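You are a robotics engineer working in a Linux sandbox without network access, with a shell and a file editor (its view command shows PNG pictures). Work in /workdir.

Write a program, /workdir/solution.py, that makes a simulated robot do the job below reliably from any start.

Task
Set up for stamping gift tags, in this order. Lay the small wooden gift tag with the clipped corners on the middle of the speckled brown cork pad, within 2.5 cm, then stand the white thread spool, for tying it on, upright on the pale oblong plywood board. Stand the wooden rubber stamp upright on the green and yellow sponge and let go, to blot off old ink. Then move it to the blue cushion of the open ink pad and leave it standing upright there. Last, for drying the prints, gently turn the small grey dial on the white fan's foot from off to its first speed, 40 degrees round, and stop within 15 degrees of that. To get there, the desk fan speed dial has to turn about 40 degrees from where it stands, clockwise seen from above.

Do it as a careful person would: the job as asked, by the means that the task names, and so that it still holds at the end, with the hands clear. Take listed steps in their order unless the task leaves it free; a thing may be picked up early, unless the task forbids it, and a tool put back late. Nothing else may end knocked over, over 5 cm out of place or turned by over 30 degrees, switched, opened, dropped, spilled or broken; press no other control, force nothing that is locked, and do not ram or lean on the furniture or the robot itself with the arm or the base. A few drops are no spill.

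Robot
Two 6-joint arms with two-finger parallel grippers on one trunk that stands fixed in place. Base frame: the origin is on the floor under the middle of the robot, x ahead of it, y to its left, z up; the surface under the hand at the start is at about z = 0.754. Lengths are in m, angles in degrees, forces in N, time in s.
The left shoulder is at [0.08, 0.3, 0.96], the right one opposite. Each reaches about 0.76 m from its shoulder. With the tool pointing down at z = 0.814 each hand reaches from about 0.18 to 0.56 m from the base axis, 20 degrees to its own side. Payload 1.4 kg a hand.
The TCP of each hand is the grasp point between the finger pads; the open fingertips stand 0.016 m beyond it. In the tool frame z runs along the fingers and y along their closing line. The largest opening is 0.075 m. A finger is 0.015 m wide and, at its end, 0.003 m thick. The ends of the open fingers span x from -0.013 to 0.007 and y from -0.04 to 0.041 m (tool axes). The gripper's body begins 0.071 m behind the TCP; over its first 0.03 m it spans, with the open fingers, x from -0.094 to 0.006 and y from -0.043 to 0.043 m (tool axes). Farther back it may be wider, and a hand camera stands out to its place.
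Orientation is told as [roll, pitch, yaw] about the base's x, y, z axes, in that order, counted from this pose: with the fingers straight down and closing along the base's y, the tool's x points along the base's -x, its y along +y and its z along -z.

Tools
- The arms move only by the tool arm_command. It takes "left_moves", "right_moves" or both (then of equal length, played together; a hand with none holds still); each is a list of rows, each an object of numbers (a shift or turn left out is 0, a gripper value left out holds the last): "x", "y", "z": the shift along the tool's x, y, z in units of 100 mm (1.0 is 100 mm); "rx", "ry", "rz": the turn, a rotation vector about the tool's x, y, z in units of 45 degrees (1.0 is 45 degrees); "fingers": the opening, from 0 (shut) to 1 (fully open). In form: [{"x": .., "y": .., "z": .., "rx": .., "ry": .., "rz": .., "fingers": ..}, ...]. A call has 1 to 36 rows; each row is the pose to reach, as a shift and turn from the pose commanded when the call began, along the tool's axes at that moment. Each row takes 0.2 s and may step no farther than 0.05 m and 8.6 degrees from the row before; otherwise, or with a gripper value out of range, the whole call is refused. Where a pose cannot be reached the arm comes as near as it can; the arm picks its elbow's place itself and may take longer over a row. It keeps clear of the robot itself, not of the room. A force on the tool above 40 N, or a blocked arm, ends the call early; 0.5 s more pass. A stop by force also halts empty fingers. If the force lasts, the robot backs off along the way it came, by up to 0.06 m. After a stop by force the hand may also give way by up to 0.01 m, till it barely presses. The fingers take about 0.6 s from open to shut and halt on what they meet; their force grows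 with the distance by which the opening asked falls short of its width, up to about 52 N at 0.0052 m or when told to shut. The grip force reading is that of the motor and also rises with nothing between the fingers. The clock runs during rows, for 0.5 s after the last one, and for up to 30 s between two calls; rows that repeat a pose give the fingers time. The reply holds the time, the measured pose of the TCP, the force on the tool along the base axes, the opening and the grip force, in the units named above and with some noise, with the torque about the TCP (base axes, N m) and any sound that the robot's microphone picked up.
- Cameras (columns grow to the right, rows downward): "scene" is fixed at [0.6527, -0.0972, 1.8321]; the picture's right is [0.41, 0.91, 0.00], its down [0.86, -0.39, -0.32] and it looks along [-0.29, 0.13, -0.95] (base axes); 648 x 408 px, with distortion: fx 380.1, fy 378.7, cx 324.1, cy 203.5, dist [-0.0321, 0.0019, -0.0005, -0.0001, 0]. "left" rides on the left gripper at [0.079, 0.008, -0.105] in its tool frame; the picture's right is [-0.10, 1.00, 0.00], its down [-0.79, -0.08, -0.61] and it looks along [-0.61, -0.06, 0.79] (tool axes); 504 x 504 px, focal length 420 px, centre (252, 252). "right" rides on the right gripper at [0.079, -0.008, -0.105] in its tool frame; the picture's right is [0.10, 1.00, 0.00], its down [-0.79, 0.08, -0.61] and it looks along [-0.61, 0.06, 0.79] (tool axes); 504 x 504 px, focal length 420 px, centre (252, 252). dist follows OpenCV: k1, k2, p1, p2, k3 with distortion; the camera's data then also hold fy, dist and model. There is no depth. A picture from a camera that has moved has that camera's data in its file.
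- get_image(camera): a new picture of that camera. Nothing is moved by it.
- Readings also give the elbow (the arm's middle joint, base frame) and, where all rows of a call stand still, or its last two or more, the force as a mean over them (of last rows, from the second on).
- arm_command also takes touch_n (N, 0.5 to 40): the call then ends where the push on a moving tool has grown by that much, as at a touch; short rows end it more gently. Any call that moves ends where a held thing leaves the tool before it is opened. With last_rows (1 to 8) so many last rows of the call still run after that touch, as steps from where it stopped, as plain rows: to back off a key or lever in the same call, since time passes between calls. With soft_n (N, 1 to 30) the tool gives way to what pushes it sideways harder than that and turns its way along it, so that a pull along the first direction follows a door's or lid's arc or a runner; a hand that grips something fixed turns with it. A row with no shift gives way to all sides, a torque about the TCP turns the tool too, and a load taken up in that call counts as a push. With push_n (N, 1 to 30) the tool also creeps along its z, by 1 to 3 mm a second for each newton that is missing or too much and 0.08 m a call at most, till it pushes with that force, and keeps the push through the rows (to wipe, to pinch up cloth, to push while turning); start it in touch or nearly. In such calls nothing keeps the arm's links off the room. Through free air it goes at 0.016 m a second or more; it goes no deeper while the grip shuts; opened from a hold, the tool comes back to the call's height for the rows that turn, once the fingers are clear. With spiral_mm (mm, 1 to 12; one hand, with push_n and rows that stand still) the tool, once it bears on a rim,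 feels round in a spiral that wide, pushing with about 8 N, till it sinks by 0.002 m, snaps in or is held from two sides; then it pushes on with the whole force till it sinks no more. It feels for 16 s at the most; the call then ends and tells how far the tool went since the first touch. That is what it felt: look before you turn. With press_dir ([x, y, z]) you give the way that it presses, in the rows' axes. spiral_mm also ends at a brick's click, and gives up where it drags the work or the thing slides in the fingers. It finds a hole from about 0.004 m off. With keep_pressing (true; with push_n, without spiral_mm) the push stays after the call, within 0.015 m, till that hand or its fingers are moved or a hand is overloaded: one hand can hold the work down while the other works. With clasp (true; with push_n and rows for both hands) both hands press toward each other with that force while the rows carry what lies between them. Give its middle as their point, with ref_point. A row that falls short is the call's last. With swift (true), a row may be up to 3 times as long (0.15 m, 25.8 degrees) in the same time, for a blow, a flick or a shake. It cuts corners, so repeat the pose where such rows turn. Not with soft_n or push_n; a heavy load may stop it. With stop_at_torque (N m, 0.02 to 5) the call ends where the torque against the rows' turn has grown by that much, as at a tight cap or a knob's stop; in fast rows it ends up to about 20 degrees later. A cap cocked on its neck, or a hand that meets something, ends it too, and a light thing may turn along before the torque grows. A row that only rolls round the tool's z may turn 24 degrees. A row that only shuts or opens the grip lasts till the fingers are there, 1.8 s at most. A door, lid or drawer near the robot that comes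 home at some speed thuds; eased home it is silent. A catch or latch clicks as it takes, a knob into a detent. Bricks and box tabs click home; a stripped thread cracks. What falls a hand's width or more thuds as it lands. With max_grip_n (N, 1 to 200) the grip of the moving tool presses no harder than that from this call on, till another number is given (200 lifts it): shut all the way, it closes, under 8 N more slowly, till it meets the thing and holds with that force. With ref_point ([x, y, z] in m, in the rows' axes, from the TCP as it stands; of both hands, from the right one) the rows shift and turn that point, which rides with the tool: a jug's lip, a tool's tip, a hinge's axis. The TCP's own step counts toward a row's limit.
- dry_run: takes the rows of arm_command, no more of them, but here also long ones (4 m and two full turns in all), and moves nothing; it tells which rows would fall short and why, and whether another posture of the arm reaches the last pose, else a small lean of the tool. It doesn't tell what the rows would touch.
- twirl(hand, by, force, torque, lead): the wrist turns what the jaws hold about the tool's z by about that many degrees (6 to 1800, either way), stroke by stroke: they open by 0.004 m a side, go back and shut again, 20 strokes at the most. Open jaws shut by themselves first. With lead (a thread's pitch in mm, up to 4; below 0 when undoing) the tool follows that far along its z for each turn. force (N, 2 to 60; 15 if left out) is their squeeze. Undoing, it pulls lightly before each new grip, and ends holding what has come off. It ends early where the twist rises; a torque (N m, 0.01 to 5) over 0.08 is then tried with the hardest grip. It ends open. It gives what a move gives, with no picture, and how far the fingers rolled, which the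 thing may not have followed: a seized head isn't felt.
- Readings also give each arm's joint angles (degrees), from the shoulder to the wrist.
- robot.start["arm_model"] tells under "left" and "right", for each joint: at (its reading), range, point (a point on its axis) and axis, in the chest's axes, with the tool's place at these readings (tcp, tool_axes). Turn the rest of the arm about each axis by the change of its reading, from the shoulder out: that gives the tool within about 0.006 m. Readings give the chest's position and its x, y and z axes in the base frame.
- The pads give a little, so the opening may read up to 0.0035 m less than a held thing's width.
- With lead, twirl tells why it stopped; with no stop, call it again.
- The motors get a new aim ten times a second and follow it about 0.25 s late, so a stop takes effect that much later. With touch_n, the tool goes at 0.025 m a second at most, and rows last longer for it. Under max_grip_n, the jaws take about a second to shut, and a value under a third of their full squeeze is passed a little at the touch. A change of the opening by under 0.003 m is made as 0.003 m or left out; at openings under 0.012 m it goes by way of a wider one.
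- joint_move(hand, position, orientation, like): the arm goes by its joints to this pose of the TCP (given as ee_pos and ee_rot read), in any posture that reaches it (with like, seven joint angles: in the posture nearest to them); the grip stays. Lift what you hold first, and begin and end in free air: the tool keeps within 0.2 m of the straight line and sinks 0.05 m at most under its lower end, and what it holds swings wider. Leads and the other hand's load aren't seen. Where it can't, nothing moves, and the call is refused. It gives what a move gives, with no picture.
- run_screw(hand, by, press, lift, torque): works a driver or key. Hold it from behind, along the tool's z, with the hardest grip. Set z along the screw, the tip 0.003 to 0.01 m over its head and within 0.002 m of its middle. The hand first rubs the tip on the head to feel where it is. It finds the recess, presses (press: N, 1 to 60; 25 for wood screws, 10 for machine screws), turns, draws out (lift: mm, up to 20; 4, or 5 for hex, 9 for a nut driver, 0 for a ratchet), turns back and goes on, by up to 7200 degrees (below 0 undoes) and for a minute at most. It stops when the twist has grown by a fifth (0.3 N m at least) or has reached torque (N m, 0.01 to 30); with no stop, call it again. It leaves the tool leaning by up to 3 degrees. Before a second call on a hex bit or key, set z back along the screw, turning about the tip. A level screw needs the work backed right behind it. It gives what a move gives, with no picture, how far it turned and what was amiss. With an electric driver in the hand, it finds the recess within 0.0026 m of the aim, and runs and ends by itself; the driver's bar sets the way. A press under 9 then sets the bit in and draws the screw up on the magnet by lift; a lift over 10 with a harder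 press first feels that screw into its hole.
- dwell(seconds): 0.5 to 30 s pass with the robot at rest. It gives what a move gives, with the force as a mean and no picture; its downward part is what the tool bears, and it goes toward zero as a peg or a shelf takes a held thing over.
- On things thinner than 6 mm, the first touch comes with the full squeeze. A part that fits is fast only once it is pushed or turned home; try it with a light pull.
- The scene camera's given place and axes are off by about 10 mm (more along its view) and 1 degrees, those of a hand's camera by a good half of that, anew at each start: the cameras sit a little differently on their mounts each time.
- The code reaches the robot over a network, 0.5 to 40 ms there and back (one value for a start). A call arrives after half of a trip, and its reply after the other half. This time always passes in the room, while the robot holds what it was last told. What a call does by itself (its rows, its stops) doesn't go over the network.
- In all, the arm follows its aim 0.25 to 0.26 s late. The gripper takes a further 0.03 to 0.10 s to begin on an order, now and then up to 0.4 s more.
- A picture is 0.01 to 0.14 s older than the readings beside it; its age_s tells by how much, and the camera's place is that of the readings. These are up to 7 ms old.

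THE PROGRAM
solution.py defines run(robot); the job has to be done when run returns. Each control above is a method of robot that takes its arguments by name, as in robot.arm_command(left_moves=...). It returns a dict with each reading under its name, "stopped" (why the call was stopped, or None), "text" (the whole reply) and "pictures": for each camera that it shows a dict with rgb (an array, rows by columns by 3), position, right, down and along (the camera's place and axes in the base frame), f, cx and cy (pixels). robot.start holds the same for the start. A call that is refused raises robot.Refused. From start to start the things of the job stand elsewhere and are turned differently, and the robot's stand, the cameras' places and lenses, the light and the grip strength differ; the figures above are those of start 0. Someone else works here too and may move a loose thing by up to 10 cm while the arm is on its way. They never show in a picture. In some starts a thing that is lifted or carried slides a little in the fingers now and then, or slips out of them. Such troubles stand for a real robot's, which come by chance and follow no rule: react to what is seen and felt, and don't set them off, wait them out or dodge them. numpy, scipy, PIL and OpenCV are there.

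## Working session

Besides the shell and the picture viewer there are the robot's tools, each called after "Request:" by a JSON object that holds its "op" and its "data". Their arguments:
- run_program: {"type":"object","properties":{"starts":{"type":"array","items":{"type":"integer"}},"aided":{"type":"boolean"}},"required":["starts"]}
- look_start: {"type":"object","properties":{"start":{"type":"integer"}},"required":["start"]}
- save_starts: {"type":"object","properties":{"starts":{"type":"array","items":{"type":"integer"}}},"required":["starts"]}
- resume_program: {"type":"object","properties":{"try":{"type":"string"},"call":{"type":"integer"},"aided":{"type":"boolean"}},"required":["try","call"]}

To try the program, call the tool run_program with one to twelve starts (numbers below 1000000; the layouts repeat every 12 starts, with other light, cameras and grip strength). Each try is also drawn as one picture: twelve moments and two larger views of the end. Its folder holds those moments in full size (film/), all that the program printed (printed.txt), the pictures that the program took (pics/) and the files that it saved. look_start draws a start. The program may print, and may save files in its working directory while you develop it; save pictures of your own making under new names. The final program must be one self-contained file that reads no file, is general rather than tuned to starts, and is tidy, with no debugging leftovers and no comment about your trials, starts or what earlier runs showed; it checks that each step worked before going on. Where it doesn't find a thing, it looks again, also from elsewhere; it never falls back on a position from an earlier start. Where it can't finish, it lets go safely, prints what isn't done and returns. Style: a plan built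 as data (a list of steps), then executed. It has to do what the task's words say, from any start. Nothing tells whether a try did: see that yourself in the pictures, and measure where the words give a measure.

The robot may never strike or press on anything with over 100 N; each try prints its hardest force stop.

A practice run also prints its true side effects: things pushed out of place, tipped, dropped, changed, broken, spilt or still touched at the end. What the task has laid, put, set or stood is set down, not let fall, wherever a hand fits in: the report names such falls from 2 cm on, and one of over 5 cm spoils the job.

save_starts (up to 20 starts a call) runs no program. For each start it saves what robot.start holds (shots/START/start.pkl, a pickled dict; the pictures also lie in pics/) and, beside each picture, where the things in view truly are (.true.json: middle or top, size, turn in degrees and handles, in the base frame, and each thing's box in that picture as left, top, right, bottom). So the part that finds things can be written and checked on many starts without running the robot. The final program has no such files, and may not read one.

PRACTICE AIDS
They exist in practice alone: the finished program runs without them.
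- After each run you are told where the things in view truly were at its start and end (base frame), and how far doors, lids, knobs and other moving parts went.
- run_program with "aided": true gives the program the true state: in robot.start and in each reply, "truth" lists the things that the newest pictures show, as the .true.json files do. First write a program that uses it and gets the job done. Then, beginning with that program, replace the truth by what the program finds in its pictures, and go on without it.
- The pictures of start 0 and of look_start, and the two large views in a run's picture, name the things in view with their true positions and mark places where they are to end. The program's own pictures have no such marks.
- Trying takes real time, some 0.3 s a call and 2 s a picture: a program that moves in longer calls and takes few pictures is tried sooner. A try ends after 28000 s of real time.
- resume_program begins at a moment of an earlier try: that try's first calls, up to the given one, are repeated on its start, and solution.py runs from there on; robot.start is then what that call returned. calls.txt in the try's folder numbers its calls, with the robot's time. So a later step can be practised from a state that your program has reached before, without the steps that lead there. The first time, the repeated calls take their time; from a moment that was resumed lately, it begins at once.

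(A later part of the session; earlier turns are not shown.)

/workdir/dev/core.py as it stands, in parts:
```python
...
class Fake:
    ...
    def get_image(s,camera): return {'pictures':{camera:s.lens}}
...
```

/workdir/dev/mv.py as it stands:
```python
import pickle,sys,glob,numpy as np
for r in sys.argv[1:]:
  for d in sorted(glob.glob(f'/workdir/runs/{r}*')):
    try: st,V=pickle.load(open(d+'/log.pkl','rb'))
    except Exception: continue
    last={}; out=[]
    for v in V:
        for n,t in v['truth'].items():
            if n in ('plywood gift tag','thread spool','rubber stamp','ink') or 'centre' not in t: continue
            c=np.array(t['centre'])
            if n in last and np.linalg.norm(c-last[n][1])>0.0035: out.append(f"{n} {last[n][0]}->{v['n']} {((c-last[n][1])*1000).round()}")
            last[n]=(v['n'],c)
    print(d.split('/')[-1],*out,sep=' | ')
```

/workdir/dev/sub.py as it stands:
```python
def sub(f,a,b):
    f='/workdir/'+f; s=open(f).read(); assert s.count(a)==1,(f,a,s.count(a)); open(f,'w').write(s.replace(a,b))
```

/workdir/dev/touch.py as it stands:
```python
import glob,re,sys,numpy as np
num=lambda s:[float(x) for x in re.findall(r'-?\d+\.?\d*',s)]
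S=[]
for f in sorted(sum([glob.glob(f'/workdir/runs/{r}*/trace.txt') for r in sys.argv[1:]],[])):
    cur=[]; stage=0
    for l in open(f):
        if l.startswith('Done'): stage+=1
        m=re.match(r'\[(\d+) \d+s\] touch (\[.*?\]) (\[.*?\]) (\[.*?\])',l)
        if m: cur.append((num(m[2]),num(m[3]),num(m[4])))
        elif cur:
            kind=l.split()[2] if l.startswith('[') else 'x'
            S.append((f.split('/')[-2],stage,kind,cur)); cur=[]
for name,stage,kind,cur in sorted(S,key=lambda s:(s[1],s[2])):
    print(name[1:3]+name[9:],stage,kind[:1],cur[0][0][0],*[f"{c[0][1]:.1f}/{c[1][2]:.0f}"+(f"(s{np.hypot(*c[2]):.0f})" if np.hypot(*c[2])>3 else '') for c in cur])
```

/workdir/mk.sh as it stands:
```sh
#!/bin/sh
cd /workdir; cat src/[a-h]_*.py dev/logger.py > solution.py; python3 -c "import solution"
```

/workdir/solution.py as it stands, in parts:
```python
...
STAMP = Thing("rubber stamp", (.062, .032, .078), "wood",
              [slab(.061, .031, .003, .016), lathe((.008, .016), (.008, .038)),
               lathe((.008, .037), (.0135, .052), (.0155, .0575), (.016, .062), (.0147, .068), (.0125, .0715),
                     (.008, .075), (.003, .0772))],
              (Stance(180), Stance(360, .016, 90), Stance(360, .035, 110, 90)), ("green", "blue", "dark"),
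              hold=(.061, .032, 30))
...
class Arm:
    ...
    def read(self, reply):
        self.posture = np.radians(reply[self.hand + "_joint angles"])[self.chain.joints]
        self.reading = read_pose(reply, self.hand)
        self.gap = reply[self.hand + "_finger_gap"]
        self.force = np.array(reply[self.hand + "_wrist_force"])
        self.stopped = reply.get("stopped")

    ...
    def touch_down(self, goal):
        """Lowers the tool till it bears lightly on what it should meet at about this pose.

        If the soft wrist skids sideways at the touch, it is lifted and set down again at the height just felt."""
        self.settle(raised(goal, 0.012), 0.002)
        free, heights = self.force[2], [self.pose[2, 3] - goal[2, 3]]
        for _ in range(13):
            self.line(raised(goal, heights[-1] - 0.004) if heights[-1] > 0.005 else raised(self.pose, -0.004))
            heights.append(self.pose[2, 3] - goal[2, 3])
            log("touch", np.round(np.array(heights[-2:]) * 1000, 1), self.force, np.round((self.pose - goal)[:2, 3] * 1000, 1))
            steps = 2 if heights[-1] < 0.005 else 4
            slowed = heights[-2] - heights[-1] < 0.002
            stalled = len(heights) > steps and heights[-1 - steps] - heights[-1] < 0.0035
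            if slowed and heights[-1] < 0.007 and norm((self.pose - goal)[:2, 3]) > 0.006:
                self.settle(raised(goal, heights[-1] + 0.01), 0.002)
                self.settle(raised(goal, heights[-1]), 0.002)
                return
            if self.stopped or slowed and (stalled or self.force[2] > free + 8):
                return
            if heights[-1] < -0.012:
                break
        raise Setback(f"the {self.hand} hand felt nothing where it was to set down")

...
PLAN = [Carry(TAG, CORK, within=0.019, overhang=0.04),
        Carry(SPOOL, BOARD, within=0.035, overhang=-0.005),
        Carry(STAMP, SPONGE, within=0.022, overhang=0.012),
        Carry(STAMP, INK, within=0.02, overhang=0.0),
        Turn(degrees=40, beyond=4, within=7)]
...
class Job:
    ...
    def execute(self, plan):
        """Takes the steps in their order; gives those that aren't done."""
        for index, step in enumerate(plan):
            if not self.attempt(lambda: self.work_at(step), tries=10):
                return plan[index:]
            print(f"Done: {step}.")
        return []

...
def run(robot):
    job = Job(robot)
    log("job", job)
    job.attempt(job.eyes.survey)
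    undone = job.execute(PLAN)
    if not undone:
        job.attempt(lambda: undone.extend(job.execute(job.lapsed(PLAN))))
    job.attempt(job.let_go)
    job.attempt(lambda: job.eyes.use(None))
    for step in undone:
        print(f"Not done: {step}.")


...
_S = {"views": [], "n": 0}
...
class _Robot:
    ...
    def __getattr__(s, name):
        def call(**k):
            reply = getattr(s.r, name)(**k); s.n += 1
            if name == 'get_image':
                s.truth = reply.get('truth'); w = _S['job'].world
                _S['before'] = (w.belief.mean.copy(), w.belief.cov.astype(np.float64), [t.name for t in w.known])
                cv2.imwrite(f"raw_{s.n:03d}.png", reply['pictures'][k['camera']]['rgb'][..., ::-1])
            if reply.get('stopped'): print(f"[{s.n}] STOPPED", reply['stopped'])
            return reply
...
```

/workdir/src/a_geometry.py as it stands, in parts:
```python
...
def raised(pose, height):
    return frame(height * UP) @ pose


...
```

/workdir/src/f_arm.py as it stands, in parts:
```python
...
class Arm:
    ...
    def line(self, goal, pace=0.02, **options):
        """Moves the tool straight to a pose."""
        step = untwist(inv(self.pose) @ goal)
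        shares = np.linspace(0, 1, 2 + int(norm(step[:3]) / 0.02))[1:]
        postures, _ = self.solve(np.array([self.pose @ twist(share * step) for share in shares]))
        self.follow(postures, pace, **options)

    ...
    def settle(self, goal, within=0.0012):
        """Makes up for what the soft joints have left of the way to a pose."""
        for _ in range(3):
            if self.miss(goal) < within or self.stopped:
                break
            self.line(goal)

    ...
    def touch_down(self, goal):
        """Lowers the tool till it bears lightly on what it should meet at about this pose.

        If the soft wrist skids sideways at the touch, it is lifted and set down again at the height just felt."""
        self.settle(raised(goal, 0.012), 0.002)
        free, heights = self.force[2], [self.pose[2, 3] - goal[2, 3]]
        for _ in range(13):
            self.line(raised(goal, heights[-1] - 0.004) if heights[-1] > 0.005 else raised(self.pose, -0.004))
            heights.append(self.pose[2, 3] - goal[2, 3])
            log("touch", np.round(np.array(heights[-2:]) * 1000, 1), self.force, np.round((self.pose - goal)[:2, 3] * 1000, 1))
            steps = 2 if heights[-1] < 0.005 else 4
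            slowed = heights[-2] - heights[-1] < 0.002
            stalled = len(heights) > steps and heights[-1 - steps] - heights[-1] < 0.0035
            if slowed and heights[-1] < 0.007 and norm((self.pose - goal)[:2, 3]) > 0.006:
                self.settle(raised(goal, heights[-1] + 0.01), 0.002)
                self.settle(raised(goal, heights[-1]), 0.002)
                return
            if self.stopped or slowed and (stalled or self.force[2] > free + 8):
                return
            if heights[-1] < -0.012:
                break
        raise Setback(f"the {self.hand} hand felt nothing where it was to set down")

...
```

```bash
cd /workdir/dev; python3 - <<'E'
from sub import sub
sub('src/f_arm.py','''                self.settle(raised(goal, heights[-1] + 0.01), 0.002)
                self.settle(raised(goal, heights[-1]), 0.002)
''','''                self.line(raised(self.pose, 0.022))
                self.settle(raised(goal, heights[-1] + 0.012), 0.002)
                self.settle(raised(goal, heights[-1] + 0.002), 0.002)
''')
E
cd ..; sh mk.sh; grep -h -E "seek (speed dial|fan's foot)" runs/02[89]*/trace.txt | awk '{print $(NF-4),$(NF-2),$(NF-1),$(NF-2)+$(NF-1)}' | sort -k1,1 -k4,4n | awk '{printf "%s:%s+%s ",$1,$2,$3}'; echo; grep -c . /dev/null; for f in runs/02[89]*/trace.txt; do echo -n "$(grep -c 'MISSED-foot' $f) "; done
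```

```text
dial:0.73+0.94 dial:0.71+0.97 dial:0.72+0.98 dial:0.76+0.94 dial:0.77+0.94 dial:0.76+0.97 dial:0.76+0.97 dial:0.76+0.97 dial:0.76+0.98 dial:0.76+0.98 dial:0.77+0.97 dial:0.77+0.97 dial:0.77+0.97 dial:0.77+0.97 dial:0.78+0.98 dial:0.77+1.0 foot:0.46+0.85 foot:0.47+0.84 foot:0.52+0.81 foot:0.51+0.83 foot:0.51+0.83 foot:0.54+0.81 foot:0.53+0.83 foot:0.54+0.82 foot:0.57+0.82 foot:0.55+0.86 foot:0.55+0.86 foot:0.58+0.83 foot:0.59+0.82 foot:0.55+0.87 foot:0.6+0.82 foot:0.56+0.87 foot:0.59+0.84 foot:0.6+0.83 foot:0.6+0.84 foot:0.59+0.87 foot:0.63+0.83 foot:0.6+0.87 foot:0.62+0.85 foot:0.65+0.82 foot:0.6+0.88 foot:0.64+0.87 foot:0.67+0.87 
0
3 3 3 3 3 3 0 3 3 0 0 3 3 3 3 3 3 3 3 
```

Request:
{"op": "resume_program", "data": {"try": "029_start41", "call": 106, "aided": true}}

```text
start 41: the program crashed; ended at 188 s after 0 calls; force stops 0; side effects: none; picture: runs/030_start41/film.png
truly, at the start (base frame, m): plywood gift tag middle [0.431, 0.083, 0.762], turned -90.0 degrees; cork pad middle [0.43, 0.283, 0.769], turned -136.0 degrees; thread spool middle [0.337, 0.231, 0.781], turned 71.0 degrees; plywood base board middle [0.578, 0.261, 0.764], turned 112.0 degrees; rubber stamp middle [0.36, -0.231, 0.799], turned -174.0 degrees; sponge middle [0.296, 0.009, 0.776]; ink top [0.552, 0.057, 0.774], turned -2.0 degrees; desk fan speed dial middle [0.665, -0.23, 0.807], turned to 0.0 degrees (shut 0.0, open 120.0); ice-cream stick middle [0.519, 0.405, 0.806], turned -65.0 degrees; rough wood block middle [0.512, 0.428, 0.782], turned -77.0 degrees; glue gun switch middle [0.535, -0.119, 0.862], slid to 0.0 (shut 0.0, open 0.008); hot glue gun middle [0.515, -0.104, 0.81], turned 142.0 degrees; glue gun trigger middle [0.521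, -0.108, 0.799], slid to -0.0 (shut 0.0, open 0.012); ink pad middle [0.553, 0.093, 0.768], turned -2.0 degrees; desk fan vanes middle [0.693, -0.23, 1.025], turned to 0.0 degrees (shut 0.0, open 180.0); desk fan middle [0.735, -0.23, 0.959], turned -90.0 degrees
truly, at the end (base frame, m): plywood gift tag middle [0.428, 0.285, 0.78], turned 44.0 degrees; cork pad middle [0.429, 0.285, 0.769], turned -136.0 degrees; thread spool middle [0.582, 0.262, 0.79], turned 174.0 degrees; plywood base board middle [0.578, 0.261, 0.764], turned 112.0 degrees; rubber stamp middle [0.36, -0.231, 0.799], turned -174.0 degrees; sponge middle [0.296, 0.009, 0.776]; ink top [0.552, 0.057, 0.774], turned -2.0 degrees; desk fan speed dial middle [0.665, -0.23, 0.807], turned to 0.0 degrees (shut 0.0, open 120.0); hot glue gun middle [0.515, -0.104, 0.81], turned 142.0 degrees; glue gun switch middle [0.535, -0.119, 0.862], slid to 0.0 (shut 0.0, open 0.008); ink pad middle [0.553, 0.093, 0.768], turned -2.0 degrees; rough wood block middle [0.512, 0.428, 0.782], turned -77.0 degrees; ice-cream stick middle [0.519, 0.405, 0.806], turned -65.0 degrees
truly, parts that move: desk fan speed dial turns from 0 (shut) to 120 (open) degrees: 0 at the start, 0 to 0 on the way, 0 at the end; glue gun switch slides from 0 (shut) to 8 (open) mm: 0 at the start, 0 to 0 on the way, 0 at the end; glue gun trigger slides from 0 (shut) to 12 (open) mm: -0 at the start, -0 to -0 on the way, -0 at the end; desk fan vanes turns from 0 (shut) to 180 (open) degrees: 0 at the start, 0 to 0 on the way, 0 at the end
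Traceback (most recent call last):
  File "solution.py", line 1567, in run
    try: _run2(robot)
         ~~~~~^^^^^^^
  File "solution.py", line 1556, in run
    try: _run(_S["robot"])
         ~~~~^^^^^^^^^^^^^
  File "solution.py", line 1484, in run
    job = Job(robot)
  File "solution.py", line 1192, in __init__
    self.world = World(robot.start)
                 ~~~~~^^^^^^^^^^^^^
  File "solution.py", line 434, in __init__
    self.mounts = {hand: inv(read_pose(start, hand)) @ lens_pose(start["pictures"][hand]) for hand in HANDS}
                                                                 ~~~~~~~~~~~~~~~~~^^^^^^
KeyError: 'left'
```

Request:
{"op": "run_program", "data": {"starts": [41,50], "aided": true}}

```text
start 41: the program ran to its end; ended at 348 s after 209 calls; force stops 0; side effects: none; picture: runs/031_start41/film.png
truly, at the start (base frame, m): plywood gift tag middle [0.431, 0.083, 0.762], turned -90.0 degrees; cork pad middle [0.43, 0.283, 0.769], turned -136.0 degrees; thread spool middle [0.337, 0.231, 0.781], turned 71.0 degrees; plywood base board middle [0.578, 0.261, 0.764], turned 112.0 degrees; rubber stamp middle [0.36, -0.231, 0.799], turned -174.0 degrees; sponge middle [0.296, 0.009, 0.776]; ink top [0.552, 0.057, 0.774], turned -2.0 degrees; desk fan speed dial middle [0.665, -0.23, 0.807], turned to 0.0 degrees (shut 0.0, open 120.0); ice-cream stick middle [0.519, 0.405, 0.806], turned -65.0 degrees; rough wood block middle [0.512, 0.428, 0.782], turned -77.0 degrees; glue gun switch middle [0.535, -0.119, 0.862], slid to 0.0 (shut 0.0, open 0.008); hot glue gun middle [0.515, -0.104, 0.81], turned 142.0 degrees; glue gun trigger middle [0.521, -0.108, 0.799], slid to -0.0 (shut 0.0, open 0.012);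 ink pad middle [0.553, 0.093, 0.768], turned -2.0 degrees; desk fan vanes middle [0.693, -0.23, 1.025], turned to 0.0 degrees (shut 0.0, open 180.0); desk fan middle [0.735, -0.23, 0.959], turned -90.0 degrees
truly, at the end (base frame, m): plywood gift tag middle [0.428, 0.285, 0.78], turned 45.0 degrees; cork pad middle [0.428, 0.285, 0.769], turned -136.0 degrees; thread spool middle [0.58, 0.261, 0.79], turned 158.0 degrees; plywood base board middle [0.578, 0.261, 0.764], turned 112.0 degrees; rubber stamp middle [0.555, 0.052, 0.813], turned -12.0 degrees; sponge middle [0.29, 0.005, 0.776]; ink top [0.552, 0.057, 0.774], turned -2.0 degrees; desk fan speed dial middle [0.664, -0.231, 0.807], turned to 42.7 degrees (shut 0.0, open 120.0); rough wood block middle [0.512, 0.428, 0.782], turned -77.0 degrees; ice-cream stick middle [0.519, 0.405, 0.806], turned -65.0 degrees
truly, parts that move: desk fan speed dial turns from 0 (shut) to 120 (open) degrees: 0 at the start, 0 to 42.7 on the way, 42.7 at the end; glue gun switch slides from 0 (shut) to 8 (open) mm: 0 at the start, 0 to 0 on the way, 0 at the end; glue gun trigger slides from 0 (shut) to 12 (open) mm: -0 at the start, -0 to -0 on the way, -0 at the end; desk fan vanes turns from 0 (shut) to 180 (open) degrees: 0 at the start, 0 to 33375 on the way, 33375 at the end
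Done: put the gift tag on the cork pad.
Done: put the thread spool on the plywood board.
Done: put the rubber stamp on the sponge.
Done: put the rubber stamp on the ink cushion.
Done: turn the speed dial by 40 degrees.

start 50: the program ran to its end; ended at 357 s after 224 calls; force stops 0; side effects: none; picture: runs/031_start50/film.png
truly, at the start (base frame, m): plywood gift tag middle [0.454, 0.093, 0.762], turned -90.0 degrees; cork pad middle [0.413, 0.2, 0.769], turned 67.0 degrees; thread spool middle [0.264, 0.178, 0.781], turned 34.0 degrees; plywood base board middle [0.584, 0.312, 0.764], turned -16.0 degrees; rubber stamp middle [0.409, -0.193, 0.799], turned 100.0 degrees; sponge middle [0.276, 0.05, 0.776]; ink top [0.625, 0.116, 0.774], turned -3.0 degrees; desk fan speed dial middle [0.665, -0.18, 0.807], turned to 0.0 degrees (shut 0.0, open 120.0); ice-cream stick middle [0.519, 0.455, 0.806], turned -65.0 degrees; rough wood block middle [0.512, 0.478, 0.782], turned -77.0 degrees; hot glue gun middle [0.515, -0.054, 0.81], turned 142.0 degrees; ink pad middle [0.627, 0.152, 0.768], turned -3.0 degrees; desk fan vanes middle [0.693, -0.18, 1.025], turned to 0.0 degrees (shut 0.0, open 180.0); desk fan middle [0.735, -0.18, 0.959], turned -90.0 degrees; marker pen middle [0.745, 0.29, 0.769], turned -104.0 degrees; art brush middle [0.68, -0.56, 0.865], turned -80.0 degrees
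truly, at the end (base frame, m): plywood gift tag middle [0.409, 0.2, 0.78], turned -113.0 degrees; cork pad middle [0.411, 0.201, 0.769], turned 67.0 degrees; thread spool middle [0.584, 0.311, 0.79], turned -144.0 degrees; plywood base board middle [0.584, 0.312, 0.764], turned -16.0 degrees; rubber stamp middle [0.627, 0.116, 0.813], turned 178.0 degrees; sponge middle [0.27, 0.036, 0.776]; ink top [0.626, 0.115, 0.774], turned -3.0 degrees; desk fan speed dial middle [0.665, -0.18, 0.807], turned to 42.8 degrees (shut 0.0, open 120.0); ice-cream stick middle [0.519, 0.455, 0.806], turned -65.0 degrees; rough wood block middle [0.512, 0.478, 0.782], turned -77.0 degrees; art brush middle [0.68, -0.56, 0.865], turned -80.0 degrees
truly, parts that move: desk fan speed dial turns from 0 (shut) to 120 (open) degrees: 0 at the start, 0 to 42.8 on the way, 42.8 at the end; desk fan vanes turns from 0 (shut) to 180 (open) degrees: 0 at the start, 0 to 36180.6 on the way, 36180.6 at the end; glue gun trigger slides from 0 (shut) to 12 (open) mm: -0 at the start, -0 to -0 on the way, -0 at the end; glue gun switch slides from 0 (shut) to 8 (open) mm: 0 at the start, 0 to 0 on the way, 0 at the end
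Done: put the gift tag on the cork pad.
Done: put the thread spool on the plywood board.
Done: put the rubber stamp on the sponge.
Done: put the rubber stamp on the ink cushion.
Done: turn the speed dial by 40 degrees.
```

```bash
cd /workdir; python3 dev/mv.py 031 | sed 's/| [a-z]* pin[^|]*//g; s/| bamboo[^|]*//g'; python3 dev/touch.py 031 | grep ' 2 p'; grep -h -A3 -E "touch.*\[ ?-?([6-9]|1[0-9])\.[0-9]* +[-0-9. ]*\]$" runs/031*/trace.txt | cut -c1-160 | head -20
```

```text
031_start41 | sponge 106->122 [-6. -4.  0.]
031_start50 | sponge 105->122 [ -6. -14.   0.]
3141 2 p 9.4 8.8/0 3.5/1 3.2/3 1.9/2(s11)
3150 2 p 10.7 7.8/1 4.3/2 0.8/2 0.1/2(s3) -0.3/4(s14)
[113 25s] touch [3.2 1.9] [0.5 1.1 2.4] [8.6 6.3]
[117 25s] put (0.303,0.005,0.852 az104 t-1) err [-0.6 -0.   4.7] 0.2deg f [ 2.1  3.4 -0.5] gap 0.0296
[122 25s] right (0.310,-0.013,0.928 az102 t10)  sponge*:11,5 stamp*:10,5
[122 25s] holds put the rubber stamp on the sponge [ 0.0054 -0.0017  0.0362] 0.9996230082160219 -0.011369173201758474
--
[112 24s] touch [ 0.1 -0.3] [0.9 1.7 3.5] [ 6.5 12.7]
[118 24s] put (0.267,0.048,0.854 az-15 t15) err [-0.7 -0.9  1.5] 0.2deg f [-0.9 -2.9 -0.3] gap 0.0299
[122 24s] seek sponge 0.0 0.89 0.99 0
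[122 24s] right (0.246,0.050,0.928 az-11 t10)  sponge*:-6,-3 stamp*:-6,-3
```

```bash
cd /workdir; sh mk.sh; python3 - <<'E'
s=open('solution.py').read()
s=s.replace('''            if reply.get('stopped'): print''','''            arm = _S['job'].arms['right']
            if name == 'arm_command' and 'right_moves' in k and (arm.held is STAMP or _S.get('more', 0) > 0) and reply['right_ee_pos'][2] < 0.9 and reply['right_ee_pos'][1] > -0.1:
                _S['more'] = 2 if arm.held else _S['more'] - 1
                T = {t['name']: t for t in s.r.get_image(camera='right')['truth']}
                print(f"[{s.n}] TRUE", reply['right_ee_pos'], reply['right_ee_rot'], reply['right_joint angles'], reply['right_wrist_force'], reply['right_moment'], T['rubber stamp']['centre'], T['rubber stamp'].get('tilt'), T['sponge']['centre'])
            if reply.get('stopped'): print''')
s=s.replace("undone = job.execute(PLAN)","undone = job.execute(PLAN[2:3]); return")
open('solution.py','w').write(s)
E
```

```text
(no output)
```

Request:
{"op": "run_program", "data": {"starts": [41,50], "aided": true}}

```text
start 41: the program ran to its end; ended at 90 s after 65 calls; force stops 0; side effects: none; picture: runs/032_start41/film.png
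truly, at the start (base frame, m): plywood gift tag middle [0.431, 0.083, 0.762], turned -90.0 degrees; cork pad middle [0.43, 0.283, 0.769], turned -136.0 degrees; thread spool middle [0.337, 0.231, 0.781], turned 71.0 degrees; plywood base board middle [0.578, 0.261, 0.764], turned 112.0 degrees; rubber stamp middle [0.36, -0.231, 0.799], turned -174.0 degrees; sponge middle [0.296, 0.009, 0.776]; ink top [0.552, 0.057, 0.774], turned -2.0 degrees; desk fan speed dial middle [0.665, -0.23, 0.807], turned to 0.0 degrees (shut 0.0, open 120.0); ice-cream stick middle [0.519, 0.405, 0.806], turned -65.0 degrees; rough wood block middle [0.512, 0.428, 0.782], turned -77.0 degrees; glue gun switch middle [0.535, -0.119, 0.862], slid to 0.0 (shut 0.0, open 0.008); hot glue gun middle [0.515, -0.104, 0.81], turned 142.0 degrees; glue gun trigger middle [0.521, -0.108, 0.799], slid to -0.0 (shut 0.0, open 0.012); ink pad middle [0.553, 0.093, 0.768], turned -2.0 degrees; desk fan vanes middle [0.693, -0.23, 1.025], turned to 0.0 degrees (shut 0.0, open 180.0); desk fan middle [0.735, -0.23, 0.959], turned -90.0 degrees
truly, at the end (base frame, m): plywood gift tag middle [0.431, 0.083, 0.762], turned -90.0 degrees; cork pad middle [0.43, 0.283, 0.769], turned -136.0 degrees; thread spool middle [0.337, 0.231, 0.781], turned 71.0 degrees; plywood base board middle [0.578, 0.261, 0.764], turned 112.0 degrees; rubber stamp middle [0.296, 0.009, 0.831], turned -127.0 degrees; sponge middle [0.296, 0.009, 0.776]; ink top [0.552, 0.057, 0.774], turned -2.0 degrees; desk fan speed dial middle [0.665, -0.23, 0.807], turned to 0.0 degrees (shut 0.0, open 120.0); glue gun switch middle [0.535, -0.119, 0.862], slid to 0.0 (shut 0.0, open 0.008); hot glue gun middle [0.515, -0.104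, 0.81], turned 142.0 degrees; ink pad middle [0.553, 0.093, 0.768], turned -2.0 degrees; rough wood block middle [0.512, 0.428, 0.782], turned -77.0 degrees; ice-cream stick middle [0.519, 0.405, 0.806], turned -65.0 degrees
truly, parts that move: desk fan speed dial turns from 0 (shut) to 120 (open) degrees: 0 at the start, 0 to 0 on the way, 0 at the end; glue gun switch slides from 0 (shut) to 8 (open) mm: 0 at the start, 0 to 0 on the way, 0 at the end; glue gun trigger slides from 0 (shut) to 12 (open) mm: -0 at the start, -0 to -0 on the way, -0 at the end; desk fan vanes turns from 0 (shut) to 180 (open) degrees: 0 at the start, 0 to 0 on the way, 0 at the end
Done: put the rubber stamp on the sponge.

start 50: the program ran to its end; ended at 89 s after 63 calls; force stops 0; side effects: none; picture: runs/032_start50/film.png
truly, at the start (base frame, m): plywood gift tag middle [0.454, 0.093, 0.762], turned -90.0 degrees; cork pad middle [0.413, 0.2, 0.769], turned 67.0 degrees; thread spool middle [0.264, 0.178, 0.781], turned 34.0 degrees; plywood base board middle [0.584, 0.312, 0.764], turned -16.0 degrees; rubber stamp middle [0.409, -0.193, 0.799], turned 100.0 degrees; sponge middle [0.276, 0.05, 0.776]; ink top [0.625, 0.116, 0.774], turned -3.0 degrees; desk fan speed dial middle [0.665, -0.18, 0.807], turned to 0.0 degrees (shut 0.0, open 120.0); ice-cream stick middle [0.519, 0.455, 0.806], turned -65.0 degrees; rough wood block middle [0.512, 0.478, 0.782], turned -77.0 degrees; hot glue gun middle [0.515, -0.054, 0.81], turned 142.0 degrees; ink pad middle [0.627, 0.152, 0.768], turned -3.0 degrees; desk fan vanes middle [0.693, -0.18, 1.025], turned to 0.0 degrees (shut 0.0, open 180.0); desk fan middle [0.735, -0.18, 0.959], turned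 -90.0 degrees; marker pen middle [0.745, 0.29, 0.769], turned -104.0 degrees; art brush middle [0.68, -0.56, 0.865], turned -80.0 degrees
truly, at the end (base frame, m): plywood gift tag middle [0.454, 0.093, 0.762], turned -90.0 degrees; cork pad middle [0.413, 0.2, 0.769], turned 67.0 degrees; thread spool middle [0.264, 0.178, 0.781], turned 34.0 degrees; plywood base board middle [0.584, 0.312, 0.764], turned -16.0 degrees; rubber stamp middle [0.278, 0.054, 0.831], turned 75.0 degrees; sponge middle [0.276, 0.05, 0.776]; ink top [0.625, 0.116, 0.774], turned -3.0 degrees; desk fan speed dial middle [0.665, -0.18, 0.807], turned to 0.0 degrees (shut 0.0, open 120.0); hot glue gun middle [0.515, -0.054, 0.81], turned 142.0 degrees; glue gun trigger middle [0.521, -0.058, 0.799], slid to -0.0 (shut 0.0, open 0.012); rough wood block middle [0.512, 0.478, 0.782], turned -77.0 degrees; ice-cream stick middle [0.519, 0.455, 0.806], turned -65.0 degrees; ink pad middle [0.627, 0.152, 0.768], turned -3.0 degrees
truly, parts that move: desk fan speed dial turns from 0 (shut) to 120 (open) degrees: 0 at the start, 0 to 0 on the way, 0 at the end; desk fan vanes turns from 0 (shut) to 180 (open) degrees: 0 at the start, 0 to 0 on the way, 0 at the end; glue gun trigger slides from 0 (shut) to 12 (open) mm: -0 at the start, -0 to -0 on the way, -0 at the end; glue gun switch slides from 0 (shut) to 8 (open) mm: 0 at the start, 0 to 0 on the way, 0 at the end
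Done: put the rubber stamp on the sponge.
```

```bash
cd /workdir; sh mk.sh; grep -h -E "TRUE|put \(" runs/032*/trace.txt | cut -c1-220
```

```text
[20 8s] choose 1.2 right put (0.302,0.006,0.854 az103 t0)
[27 11s] choose 0.86 right put (0.300,0.007,0.855 az103 t0)
[37] TRUE [0.2826, -0.0004, 0.8967] [0.4, 1.5, 104.5] [58.6, 32.1, 0.0, 82.6, 66.7, 90.8, -45.9] [0.9, 0.5, 0.6] [-0.05, -0.01, -0.06] [0.274, 0.01, 0.874] 3 [0.296, 0.009, 0.776]
[38] TRUE [0.2823, 0.0003, 0.8868] [1.2, 2.5, 104.6] [58.8, 33.9, 0.0, 82.3, 66.4, 91.0, -45.8] [-2.5, -6.3, -0.5] [0.01, 0.0, 0.03] [0.274, 0.01, 0.864] 2 [0.296, 0.009, 0.776]
[40] TRUE [0.3001, 0.0031, 0.8858] [1.1, 2.2, 104.8] [56.8, 36.4, 0.0, 78.5, 67.5, 91.0, -47.9] [-2.7, -3.2, -0.5] [0.04, -0.04, -0.05] [0.291, 0.014, 0.863] 2 [0.296, 0.009, 0.776]
[41] TRUE [0.303, 0.0007, 0.8859] [1.1, 2.3, 104.8] [56.4, 36.4, 0.0, 78.4, 67.6, 91.0, -48.4] [-2.6, -3.1, -1.0] [0.03, -0.04, -0.03] [0.294, 0.012, 0.863] 2 [0.296, 0.009, 0.776]
[43] TRUE [0.3029, -0.0003, 0.8677] [0.8, 2.0, 104.7] [56.3, 36.7, 0.0, 82.0, 63.2, 91.0, -48.4] [-0.2, -0.2, 0.4] [0.0, 0.08, -0.05] [0.294, 0.01, 0.845] 2 [0.296, 0.009, 0.776]
[44] TRUE [0.3032, -0.0007, 0.8632] [1.1, 2.5, 104.7] [56.3, 37.5, 0.0, 82.0, 63.0, 91.2, -48.4] [-1.9, -1.5, -0.5] [0.0, 0.03, -0.06] [0.294, 0.009, 0.841] 3 [0.296, 0.009, 0.776]
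[45] TRUE [0.3041, 0.0008, 0.8603] [0.9, 2.4, 104.7] [56.3, 37.8, 0.0, 82.0, 62.4, 91.2, -48.4] [-1.6, -0.1, 0.2] [0.0, 0.05, -0.03] [0.295, 0.011, 0.838] 3 [0.296, 0.009, 0.776]
[46] TRUE [0.3031, -0.0011, 0.8555] [1.0, 2.7, 104.8] [56.4, 38.0, 0.0, 83.0, 61.6, 91.3, -48.4] [-1.1, -0.5, 1.3] [-0.03, 0.04, -0.01] [0.294, 0.009, 0.833] 3 [0.296, 0.009, 0.776]
[47] TRUE [0.3036, -0.0003, 0.8536] [1.0, 2.6, 104.8] [56.3, 38.2, 0.0, 83.0, 61.2, 91.3, -48.4] [0.3, 0.4, 2.3] [-0.01, 0.06, -0.04] [0.295, 0.009, 0.831] 3 [0.296, 0.009, 0.776]
[48] TRUE [0.3043, -0.0001, 0.8525] [0.6, 2.7, 104.8] [56.4, 38.2, 0.0, 83.2, 60.8, 91.6, -48.3] [0.7, 0.8, 2.8] [0.03, 0.12, -0.02] [0.296, 0.01, 0.83] 3 [0.296, 0.009, 0.776]
[48 12s] put (0.301,0.006,0.853 az104 t-0) err [1.3 0.  0.7] 0.4deg f [0.7 0.8 2.8] gap 0.0294
[49] TRUE [0.3041, -0.0012, 0.8484] [0.6, 2.8, 104.8] [56.4, 38.4, 0.0, 84.1, 59.9, 91.7, -48.4] [-0.4, -0.3, 0.9] [-0.03, 0.01, 0.04] [0.296, 0.009, 0.831] 0 [0.296, 0.009, 0.776]
[50] TRUE [0.3027, -0.0035, 0.8828] [1.7, 3.8, 105.0] [56.4, 37.1, 0.0, 78.3, 68.4, 91.7, -48.5] [0.0, -0.6, -2.1] [0.03, -0.05, 0.0] [0.296, 0.009, 0.831] 0 [0.296, 0.009, 0.776]
[20 8s] choose 1.03 right put (0.265,0.050,0.854 az-5 t15)
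[26 10s] choose 0.36 right put (0.265,0.052,0.853 az-15 t15)
[36] TRUE [0.2669, 0.0209, 0.8938] [3.1, -15.6, -13.7] [57.1, 21.9, 0.0, 97.1, 52.7, 103.7, 69.4] [-0.2, -2.5, -0.5] [-0.01, 0.04, 0.05] [0.275, 0.011, 0.873] 1 [0.276, 0.05, 0.776]
[37] TRUE [0.2677, 0.0231, 0.8877] [2.6, -15.3, -13.9] [57.1, 23.3, 0.0, 96.5, 52.7, 103.6, 69.8] [-2.9, -5.8, -1.5] [-0.03, -0.03, 0.04] [0.276, 0.013, 0.867] 1 [0.276, 0.05, 0.776]
[39] TRUE [0.2676, 0.0633, 0.8864] [2.5, -15.0, -13.8] [60.0, 31.1, 0.0, 85.1, 57.0, 103.6, 72.6] [-3.5, -7.3, -2.3] [0.0, -0.02, 0.0] [0.277, 0.053, 0.865] 1 [0.276, 0.05, 0.776]
[41] TRUE [0.2667, 0.0635, 0.8679] [2.9, -15.1, -13.8] [60.1, 31.7, 0.0, 88.5, 52.7, 103.6, 72.7] [0.5, -1.7, 1.4] [-0.02, 0.05, 0.04] [0.276, 0.053, 0.847] 1 [0.276, 0.05, 0.776]
[42] TRUE [0.2666, 0.0613, 0.8621] [2.3, -14.9, -13.7] [60.0, 32.1, 0.0, 89.2, 52.1, 103.6, 72.7] [0.3, 0.6, 1.7] [-0.03, 0.04, -0.02] [0.275, 0.051, 0.841] 1 [0.276, 0.05, 0.776]
[43] TRUE [0.2664, 0.0621, 0.8599] [2.5, -15.0, -13.8] [60.1, 32.3, 0.0, 89.5, 51.5, 103.6, 72.7] [0.6, -0.6, 0.8] [-0.03, 0.06, -0.02] [0.275, 0.052, 0.839] 1 [0.276, 0.05, 0.776]
[44] TRUE [0.2664, 0.0606, 0.8545] [1.9, -15.3, -13.6] [60.2, 32.8, 0.0, 89.9, 51.0, 104.1, 72.7] [-0.3, 0.8, 0.9] [0.02, 0.04, 0.06] [0.276, 0.05, 0.834] 0 [0.276, 0.05, 0.776]
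[45] TRUE [0.2664, 0.0609, 0.8517] [2.0, -15.3, -13.6] [60.2, 33.0, 0.0, 90.3, 50.3, 104.1, 72.7] [0.9, 0.3, 1.5] [-0.05, 0.06, -0.02] [0.276, 0.05, 0.831] 0 [0.276, 0.05, 0.776]
[46] TRUE [0.2679, 0.0632, 0.851] [2.7, -15.5, -13.8] [60.2, 33.1, 0.0, 90.4, 49.5, 104.1, 72.7] [0.4, 0.4, 3.5] [-0.05, 0.05, 0.02] [0.277, 0.053, 0.83] 1 [0.276, 0.05, 0.776]
[47] TRUE [0.268, 0.0639, 0.8496] [2.9, -15.5, -13.8] [60.2, 33.1, 0.0, 90.7, 49.0, 104.1, 72.7] [0.3, 1.2, 3.8] [-0.06, 0.08, 0.03] [0.278, 0.053, 0.829] 1 [0.276, 0.05, 0.776]
[47 12s] put (0.263,0.052,0.852 az-15 t15) err [ 1.6  2.5 -2.1] 0.7deg f [0.3 1.2 3.8] gap 0.0295
[48] TRUE [0.2686, 0.0637, 0.8522] [3.1, -15.6, -13.9] [60.2, 32.8, 0.0, 90.6, 49.2, 104.1, 72.7] [-0.2, -2.0, 0.3] [0.05, 0.01, -0.03] [0.278, 0.054, 0.831] 0 [0.276, 0.05, 0.776]
[49] TRUE [0.2656, 0.0586, 0.8773] [0.7, -15.1, -13.2] [60.2, 32.0, 0.0, 85.8, 57.1, 104.2, 72.7] [2.2, 2.9, -0.5] [0.02, 0.04, 0.03] [0.278, 0.054, 0.831] 0 [0.276, 0.05, 0.776]
```

```bash
cd /workdir; cp runs/032_start41/solution.py solution.py; sed -i 's/steps = 2 if heights\[-1\] < 0.005 else 4/steps = 4/' solution.py
```

```text
(no output)
```

Request:
{"op": "run_program", "data": {"starts": [41,50], "aided": true}}

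```text
start 41: the program ran to its end; ended at 100 s after 77 calls; force stops 0; side effects: none; picture: runs/033_start41/film.png
truly, at the start (base frame, m): plywood gift tag middle [0.431, 0.083, 0.762], turned -90.0 degrees; cork pad middle [0.43, 0.283, 0.769], turned -136.0 degrees; thread spool middle [0.337, 0.231, 0.781], turned 71.0 degrees; plywood base board middle [0.578, 0.261, 0.764], turned 112.0 degrees; rubber stamp middle [0.36, -0.231, 0.799], turned -174.0 degrees; sponge middle [0.296, 0.009, 0.776]; ink top [0.552, 0.057, 0.774], turned -2.0 degrees; desk fan speed dial middle [0.665, -0.23, 0.807], turned to 0.0 degrees (shut 0.0, open 120.0); ice-cream stick middle [0.519, 0.405, 0.806], turned -65.0 degrees; rough wood block middle [0.512, 0.428, 0.782], turned -77.0 degrees; glue gun switch middle [0.535, -0.119, 0.862], slid to 0.0 (shut 0.0, open 0.008); hot glue gun middle [0.515, -0.104, 0.81], turned 142.0 degrees; glue gun trigger middle [0.521, -0.108, 0.799], slid to -0.0 (shut 0.0, open 0.012); ink pad middle [0.553, 0.093, 0.768], turned -2.0 degrees; desk fan vanes middle [0.693, -0.23, 1.025], turned to 0.0 degrees (shut 0.0, open 180.0); desk fan middle [0.735, -0.23, 0.959], turned -90.0 degrees
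truly, at the end (base frame, m): plywood gift tag middle [0.431, 0.083, 0.762], turned -90.0 degrees; cork pad middle [0.43, 0.283, 0.769], turned -136.0 degrees; thread spool middle [0.337, 0.231, 0.781], turned 71.0 degrees; plywood base board middle [0.578, 0.261, 0.764], turned 112.0 degrees; rubber stamp middle [0.296, 0.009, 0.831], turned -127.0 degrees; sponge middle [0.291, 0.004, 0.776]; ink top [0.552, 0.057, 0.774], turned -2.0 degrees; desk fan speed dial middle [0.665, -0.23, 0.807], turned to 0.0 degrees (shut 0.0, open 120.0); glue gun switch middle [0.535, -0.119, 0.862], slid to 0.0 (shut 0.0, open 0.008); hot glue gun middle [0.515, -0.104, 0.81], turned 142.0 degrees; ink pad middle [0.553, 0.093, 0.768], turned -2.0 degrees; rough wood block middle [0.512, 0.428, 0.782], turned -77.0 degrees; ice-cream stick middle [0.519, 0.405, 0.806], turned -65.0 degrees
truly, parts that move: desk fan speed dial turns from 0 (shut) to 120 (open) degrees: 0 at the start, 0 to 0 on the way, 0 at the end; glue gun switch slides from 0 (shut) to 8 (open) mm: 0 at the start, 0 to 0 on the way, 0 at the end; glue gun trigger slides from 0 (shut) to 12 (open) mm: -0 at the start, -0 to -0 on the way, -0 at the end; desk fan vanes turns from 0 (shut) to 180 (open) degrees: 0 at the start, 0 to 0 on the way, 0 at the end
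Done: put the rubber stamp on the sponge.

start 50: the program ran to its end; ended at 90 s after 67 calls; force stops 0; side effects: none; picture: runs/033_start50/film.png
truly, at the start (base frame, m): plywood gift tag middle [0.454, 0.093, 0.762], turned -90.0 degrees; cork pad middle [0.413, 0.2, 0.769], turned 67.0 degrees; thread spool middle [0.264, 0.178, 0.781], turned 34.0 degrees; plywood base board middle [0.584, 0.312, 0.764], turned -16.0 degrees; rubber stamp middle [0.409, -0.193, 0.799], turned 100.0 degrees; sponge middle [0.276, 0.05, 0.776]; ink top [0.625, 0.116, 0.774], turned -3.0 degrees; desk fan speed dial middle [0.665, -0.18, 0.807], turned to 0.0 degrees (shut 0.0, open 120.0); ice-cream stick middle [0.519, 0.455, 0.806], turned -65.0 degrees; rough wood block middle [0.512, 0.478, 0.782], turned -77.0 degrees; hot glue gun middle [0.515, -0.054, 0.81], turned 142.0 degrees; ink pad middle [0.627, 0.152, 0.768], turned -3.0 degrees; desk fan vanes middle [0.693, -0.18, 1.025], turned to 0.0 degrees (shut 0.0, open 180.0); desk fan middle [0.735, -0.18, 0.959], turned -90.0 degrees; marker pen middle [0.745, 0.29, 0.769], turned -104.0 degrees; art brush middle [0.68, -0.56, 0.865], turned -80.0 degrees
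truly, at the end (base frame, m): plywood gift tag middle [0.454, 0.093, 0.762], turned -90.0 degrees; cork pad middle [0.413, 0.2, 0.769], turned 67.0 degrees; thread spool middle [0.264, 0.178, 0.781], turned 34.0 degrees; plywood base board middle [0.584, 0.312, 0.764], turned -16.0 degrees; rubber stamp middle [0.275, 0.056, 0.831], turned 75.0 degrees; sponge middle [0.274, 0.044, 0.776]; ink top [0.625, 0.116, 0.774], turned -3.0 degrees; desk fan speed dial middle [0.665, -0.18, 0.807], turned to 0.0 degrees (shut 0.0, open 120.0); rough wood block middle [0.512, 0.478, 0.782], turned -77.0 degrees; ice-cream stick middle [0.519, 0.455, 0.806], turned -65.0 degrees; hot glue gun middle [0.515, -0.054, 0.81], turned 142.0 degrees; glue gun trigger middle [0.521, -0.058, 0.799], slid to -0.0 (shut 0.0, open 0.012); glue gun switch middle [0.535, -0.069, 0.862], slid to 0.0 (shut 0.0, open 0.008); ink pad middle [0.627, 0.152, 0.768], turned -3.0 degrees; chequered paper vanes middle [0.53, 0.865, 0.769], its own corners [[0.421, 0.916, 0.765], [0.479, 0.756, 0.764], [0.536, 0.862, 0.765], [0.581, 0.974, 0.764]], 79% lying open
truly, parts that move: desk fan speed dial turns from 0 (shut) to 120 (open) degrees: 0 at the start, 0 to 0 on the way, 0 at the end; desk fan vanes turns from 0 (shut) to 180 (open) degrees: 0 at the start, 0 to 0 on the way, 0 at the end; glue gun trigger slides from 0 (shut) to 12 (open) mm: -0 at the start, -0 to -0 on the way, -0 at the end; glue gun switch slides from 0 (shut) to 8 (open) mm: 0 at the start, 0 to 0 on the way, 0 at the end
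Done: put the rubber stamp on the sponge.
```

```bash
cd /workdir; sh mk.sh; grep -h -E "TRUE|put \(" runs/033*/trace.txt | grep -v -E "^\[(2|3|40|41|42|43)" | cut -c1-220
```

```text
[44] TRUE [0.3045, -0.0006, 0.86] [1.5, 2.4, 104.5] [56.0, 38.0, 0.0, 81.8, 62.9, 90.8, -48.5] [-0.5, 0.4, 1.1] [-0.03, 0.02, -0.07] [0.295, 0.01, 0.838] 1 [0.296, 0.009, 0.776]
[45] TRUE [0.3043, -0.0008, 0.8564] [1.4, 2.4, 104.5] [56.0, 38.2, 0.0, 82.3, 62.1, 90.8, -48.5] [-0.5, 0.4, 1.2] [-0.05, -0.03, -0.07] [0.295, 0.01, 0.834] 1 [0.296, 0.009, 0.776]
[46] TRUE [0.3041, -0.0009, 0.8531] [1.4, 2.4, 104.5] [56.0, 38.4, 0.0, 82.7, 61.5, 90.8, -48.5] [-0.2, 0.6, 1.5] [-0.05, 0.01, -0.01] [0.295, 0.01, 0.831] 1 [0.296, 0.009, 0.776]
[47] TRUE [0.3053, -0.0006, 0.8522] [1.3, 2.2, 104.5] [55.9, 38.5, 0.0, 82.8, 61.2, 90.8, -48.5] [0.1, 1.9, 3.4] [0.02, 0.09, -0.05] [0.296, 0.01, 0.83] 1 [0.296, 0.009, 0.776]
[48] TRUE [0.3139, 0.0057, 0.8508] [-1.4, 1.4, 104.5] [55.9, 38.4, 0.0, 83.1, 58.4, 92.0, -48.7] [0.8, 1.2, 4.6] [0.0, 0.03, -0.08] [0.307, 0.018, 0.829] 4 [0.295, 0.009, 0.776]
[49] TRUE [0.3058, -0.0034, 0.8603] [1.8, 3.2, 104.8] [55.8, 38.4, 0.0, 81.2, 63.8, 91.2, -48.9] [-3.6, -5.9, -1.8] [0.01, -0.11, 0.0] [0.298, 0.007, 0.838] 2 [0.291, 0.004, 0.776]
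[50] TRUE [0.3042, -0.0015, 0.8604] [2.0, 2.6, 104.4] [55.9, 38.4, 0.0, 81.2, 63.7, 90.6, -48.5] [-0.3, -0.9, -2.5] [-0.02, -0.04, 0.02] [0.296, 0.009, 0.838] 1 [0.291, 0.004, 0.776]
[51] TRUE [0.3042, -0.0014, 0.8606] [1.9, 2.6, 104.5] [55.9, 38.3, 0.0, 81.2, 63.7, 90.7, -48.5] [0.3, 0.2, -1.6] [0.02, -0.06, 0.01] [0.296, 0.009, 0.838] 1 [0.291, 0.004, 0.776]
[52] TRUE [0.3045, -0.0003, 0.8652] [1.1, 1.9, 104.5] [56.0, 37.2, 0.0, 81.7, 63.1, 90.7, -48.5] [3.5, 4.9, -0.6] [-0.05, 0.01, 0.03] [0.297, 0.01, 0.843] 1 [0.291, 0.004, 0.776]
[53] TRUE [0.305, 0.0011, 0.863] [0.9, 1.5, 104.5] [56.0, 37.3, 0.0, 82.1, 62.3, 90.6, -48.5] [0.0, -0.1, 0.9] [-0.06, -0.01, 0.01] [0.297, 0.011, 0.841] 1 [0.291, 0.004, 0.776]
[54] TRUE [0.3041, -0.0003, 0.8531] [1.5, 2.2, 104.5] [56.0, 38.5, 0.0, 82.6, 61.5, 90.6, -48.5] [0.6, -0.7, 1.3] [0.01, 0.07, 0.0] [0.296, 0.01, 0.831] 1 [0.29, 0.004, 0.776]
[54 13s] put (0.302,0.006,0.852 az104 t-0) err [-0.2  0.8  1.4] 0.2deg f [ 0.6 -0.7  1.3] gap 0.0296
[55] TRUE [0.3039, -0.0002, 0.853] [1.5, 2.2, 104.5] [56.0, 38.5, 0.0, 82.7, 61.5, 90.7, -48.4] [0.3, 0.0, 0.9] [-0.04, 0.05, 0.04] [0.296, 0.009, 0.831] 0 [0.291, 0.004, 0.776]
[56] TRUE [0.3028, -0.003, 0.887] [2.4, 3.0, 104.6] [56.0, 37.0, 0.0, 77.3, 69.4, 90.7, -48.5] [1.9, 1.5, -1.5] [0.06, 0.0, 0.04] [0.296, 0.009, 0.831] 0 [0.291, 0.004, 0.776]
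[44] TRUE [0.2716, 0.0707, 0.8523] [5.0, -20.7, -15.5] [62.1, 32.0, 0.0, 92.2, 46.0, 108.9, 75.1] [0.7, 1.0, 2.0] [-0.05, 0.01, 0.05] [0.279, 0.062, 0.831] 3 [0.276, 0.049, 0.776]
[45] TRUE [0.2659, 0.0602, 0.8588] [1.5, -19.9, -14.2] [62.2, 31.9, 0.0, 90.5, 51.2, 108.9, 75.1] [-0.5, -1.3, -1.4] [0.04, -0.02, 0.0] [0.273, 0.05, 0.837] 1 [0.274, 0.044, 0.776]
[46] TRUE [0.2685, 0.0641, 0.8632] [2.6, -20.2, -14.6] [62.1, 31.7, 0.0, 89.9, 51.0, 108.9, 75.0] [0.3, 2.1, -1.9] [-0.02, -0.03, -0.01] [0.275, 0.054, 0.841] 1 [0.274, 0.044, 0.776]
[47] TRUE [0.2696, 0.0661, 0.8594] [3.4, -20.3, -15.0] [62.1, 31.7, 0.0, 90.8, 49.2, 109.0, 75.1] [-0.1, -1.6, -0.2] [-0.06, 0.05, -0.03] [0.276, 0.056, 0.838] 2 [0.274, 0.044, 0.776]
[48] TRUE [0.2681, 0.0644, 0.855] [3.3, -20.3, -14.9] [62.2, 31.7, 0.0, 91.8, 48.4, 108.9, 75.1] [1.3, 1.8, -0.1] [-0.03, 0.02, 0.05] [0.275, 0.054, 0.834] 1 [0.274, 0.044, 0.776]
[48 12s] put (0.263,0.053,0.852 az-16 t20) err [-0.1  0.9  2.5] 0.4deg f [ 1.3  1.8 -0.1] gap 0.0295
[49] TRUE [0.2681, 0.064, 0.8549] [3.2, -20.3, -14.9] [62.1, 31.7, 0.0, 91.8, 48.5, 108.9, 75.1] [0.5, 0.2, -0.5] [0.01, -0.04, 0.04] [0.275, 0.056, 0.831] 0 [0.274, 0.044, 0.776]
[50] TRUE [0.2673, 0.061, 0.8933] [2.1, -20.0, -14.5] [62.0, 29.7, 0.0, 85.9, 57.5, 108.9, 75.0] [1.3, -0.7, -3.1] [0.01, -0.03, 0.04] [0.275, 0.056, 0.831] 0 [0.274, 0.044, 0.776]
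```

```bash
cd /workdir/dev; python3 - <<'E'
from sub import sub
sub('src/f_arm.py','''            steps = 2 if heights[-1] < 0.005 else 4
''','''            steps = 4 if heights[-1] > 0.005 else 1 if self.held and heights[-1] < 0.0035 else 2
''')
E
cd ..; cat > src/0_doc.py <<'E'
"""Sets the table up for stamping gift tags.

PLAN lists the steps. Each one is carried out in the same way: look, act, look again to check, and start over
after a setback. Things are found by their colour and outline; one filter holds where they are together with how
far each arm and camera differs from its readings, so the hands are steered by what their own cameras see.
"""
E
cat > mkfinal.sh <<'E'
#!/bin/sh
cd /workdir; cat src/0_doc.py src/[a-h]_*.py | grep -v -E '^\s*log\(' > solution.py; python3 -c "import solution"; rm -rf __pycache__
E
sh mkfinal.sh; grep -n "log(" solution.py; awk 'length>120{print FILENAME": "NR": "length}' solution.py; wc -l solution.py; python3 -m pyflakes solution.py 2>&1 | head; python3 - <<'E'
import ast,re,collections
s=open('/workdir/solution.py').read(); t=ast.parse(s)
names=collections.Counter(re.findall(r'[A-Za-z_]\w*',s))
for n in ast.walk(t):
    if isinstance(n,(ast.FunctionDef,ast.ClassDef)) and names[n.name]<2: print('unused',n.name)
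    if isinstance(n,ast.Name) and isinstance(n.ctx,ast.Store) and names[n.id]<2: print('unused var',n.id,n.lineno)
    if isinstance(n,ast.Attribute) and isinstance(n.ctx,ast.Store) and names[n.attr]<2: print('unused attr',n.attr,n.lineno)
    if isinstance(n,ast.FunctionDef):
        used={x.id for x in ast.walk(n) if isinstance(x,ast.Name) and isinstance(x.ctx,ast.Load)}
        for a in n.args.args:
            if a.arg not in used and a.arg!='self': print('unused arg',n.name,a.arg)
        for x in ast.walk(n):
            if isinstance(x,ast.Name) and isinstance(x.ctx,ast.Store) and x.id not in used and x.id!='_': print('unused local',n.name,x.id)
E
```

```text
solution.py: 510: 123
solution.py: 532: 121
solution.py: 582: 122
solution.py: 793: 123
solution.py: 867: 124
solution.py: 894: 123
solution.py: 897: 129
solution.py: 901: 122
solution.py: 967: 122
solution.py: 1134: 121
solution.py: 1135: 125
solution.py: 1223: 126
solution.py: 1246: 121
solution.py: 1260: 122
1483 solution.py
python3.13: No module named pyflakes
unused __getitem__
```

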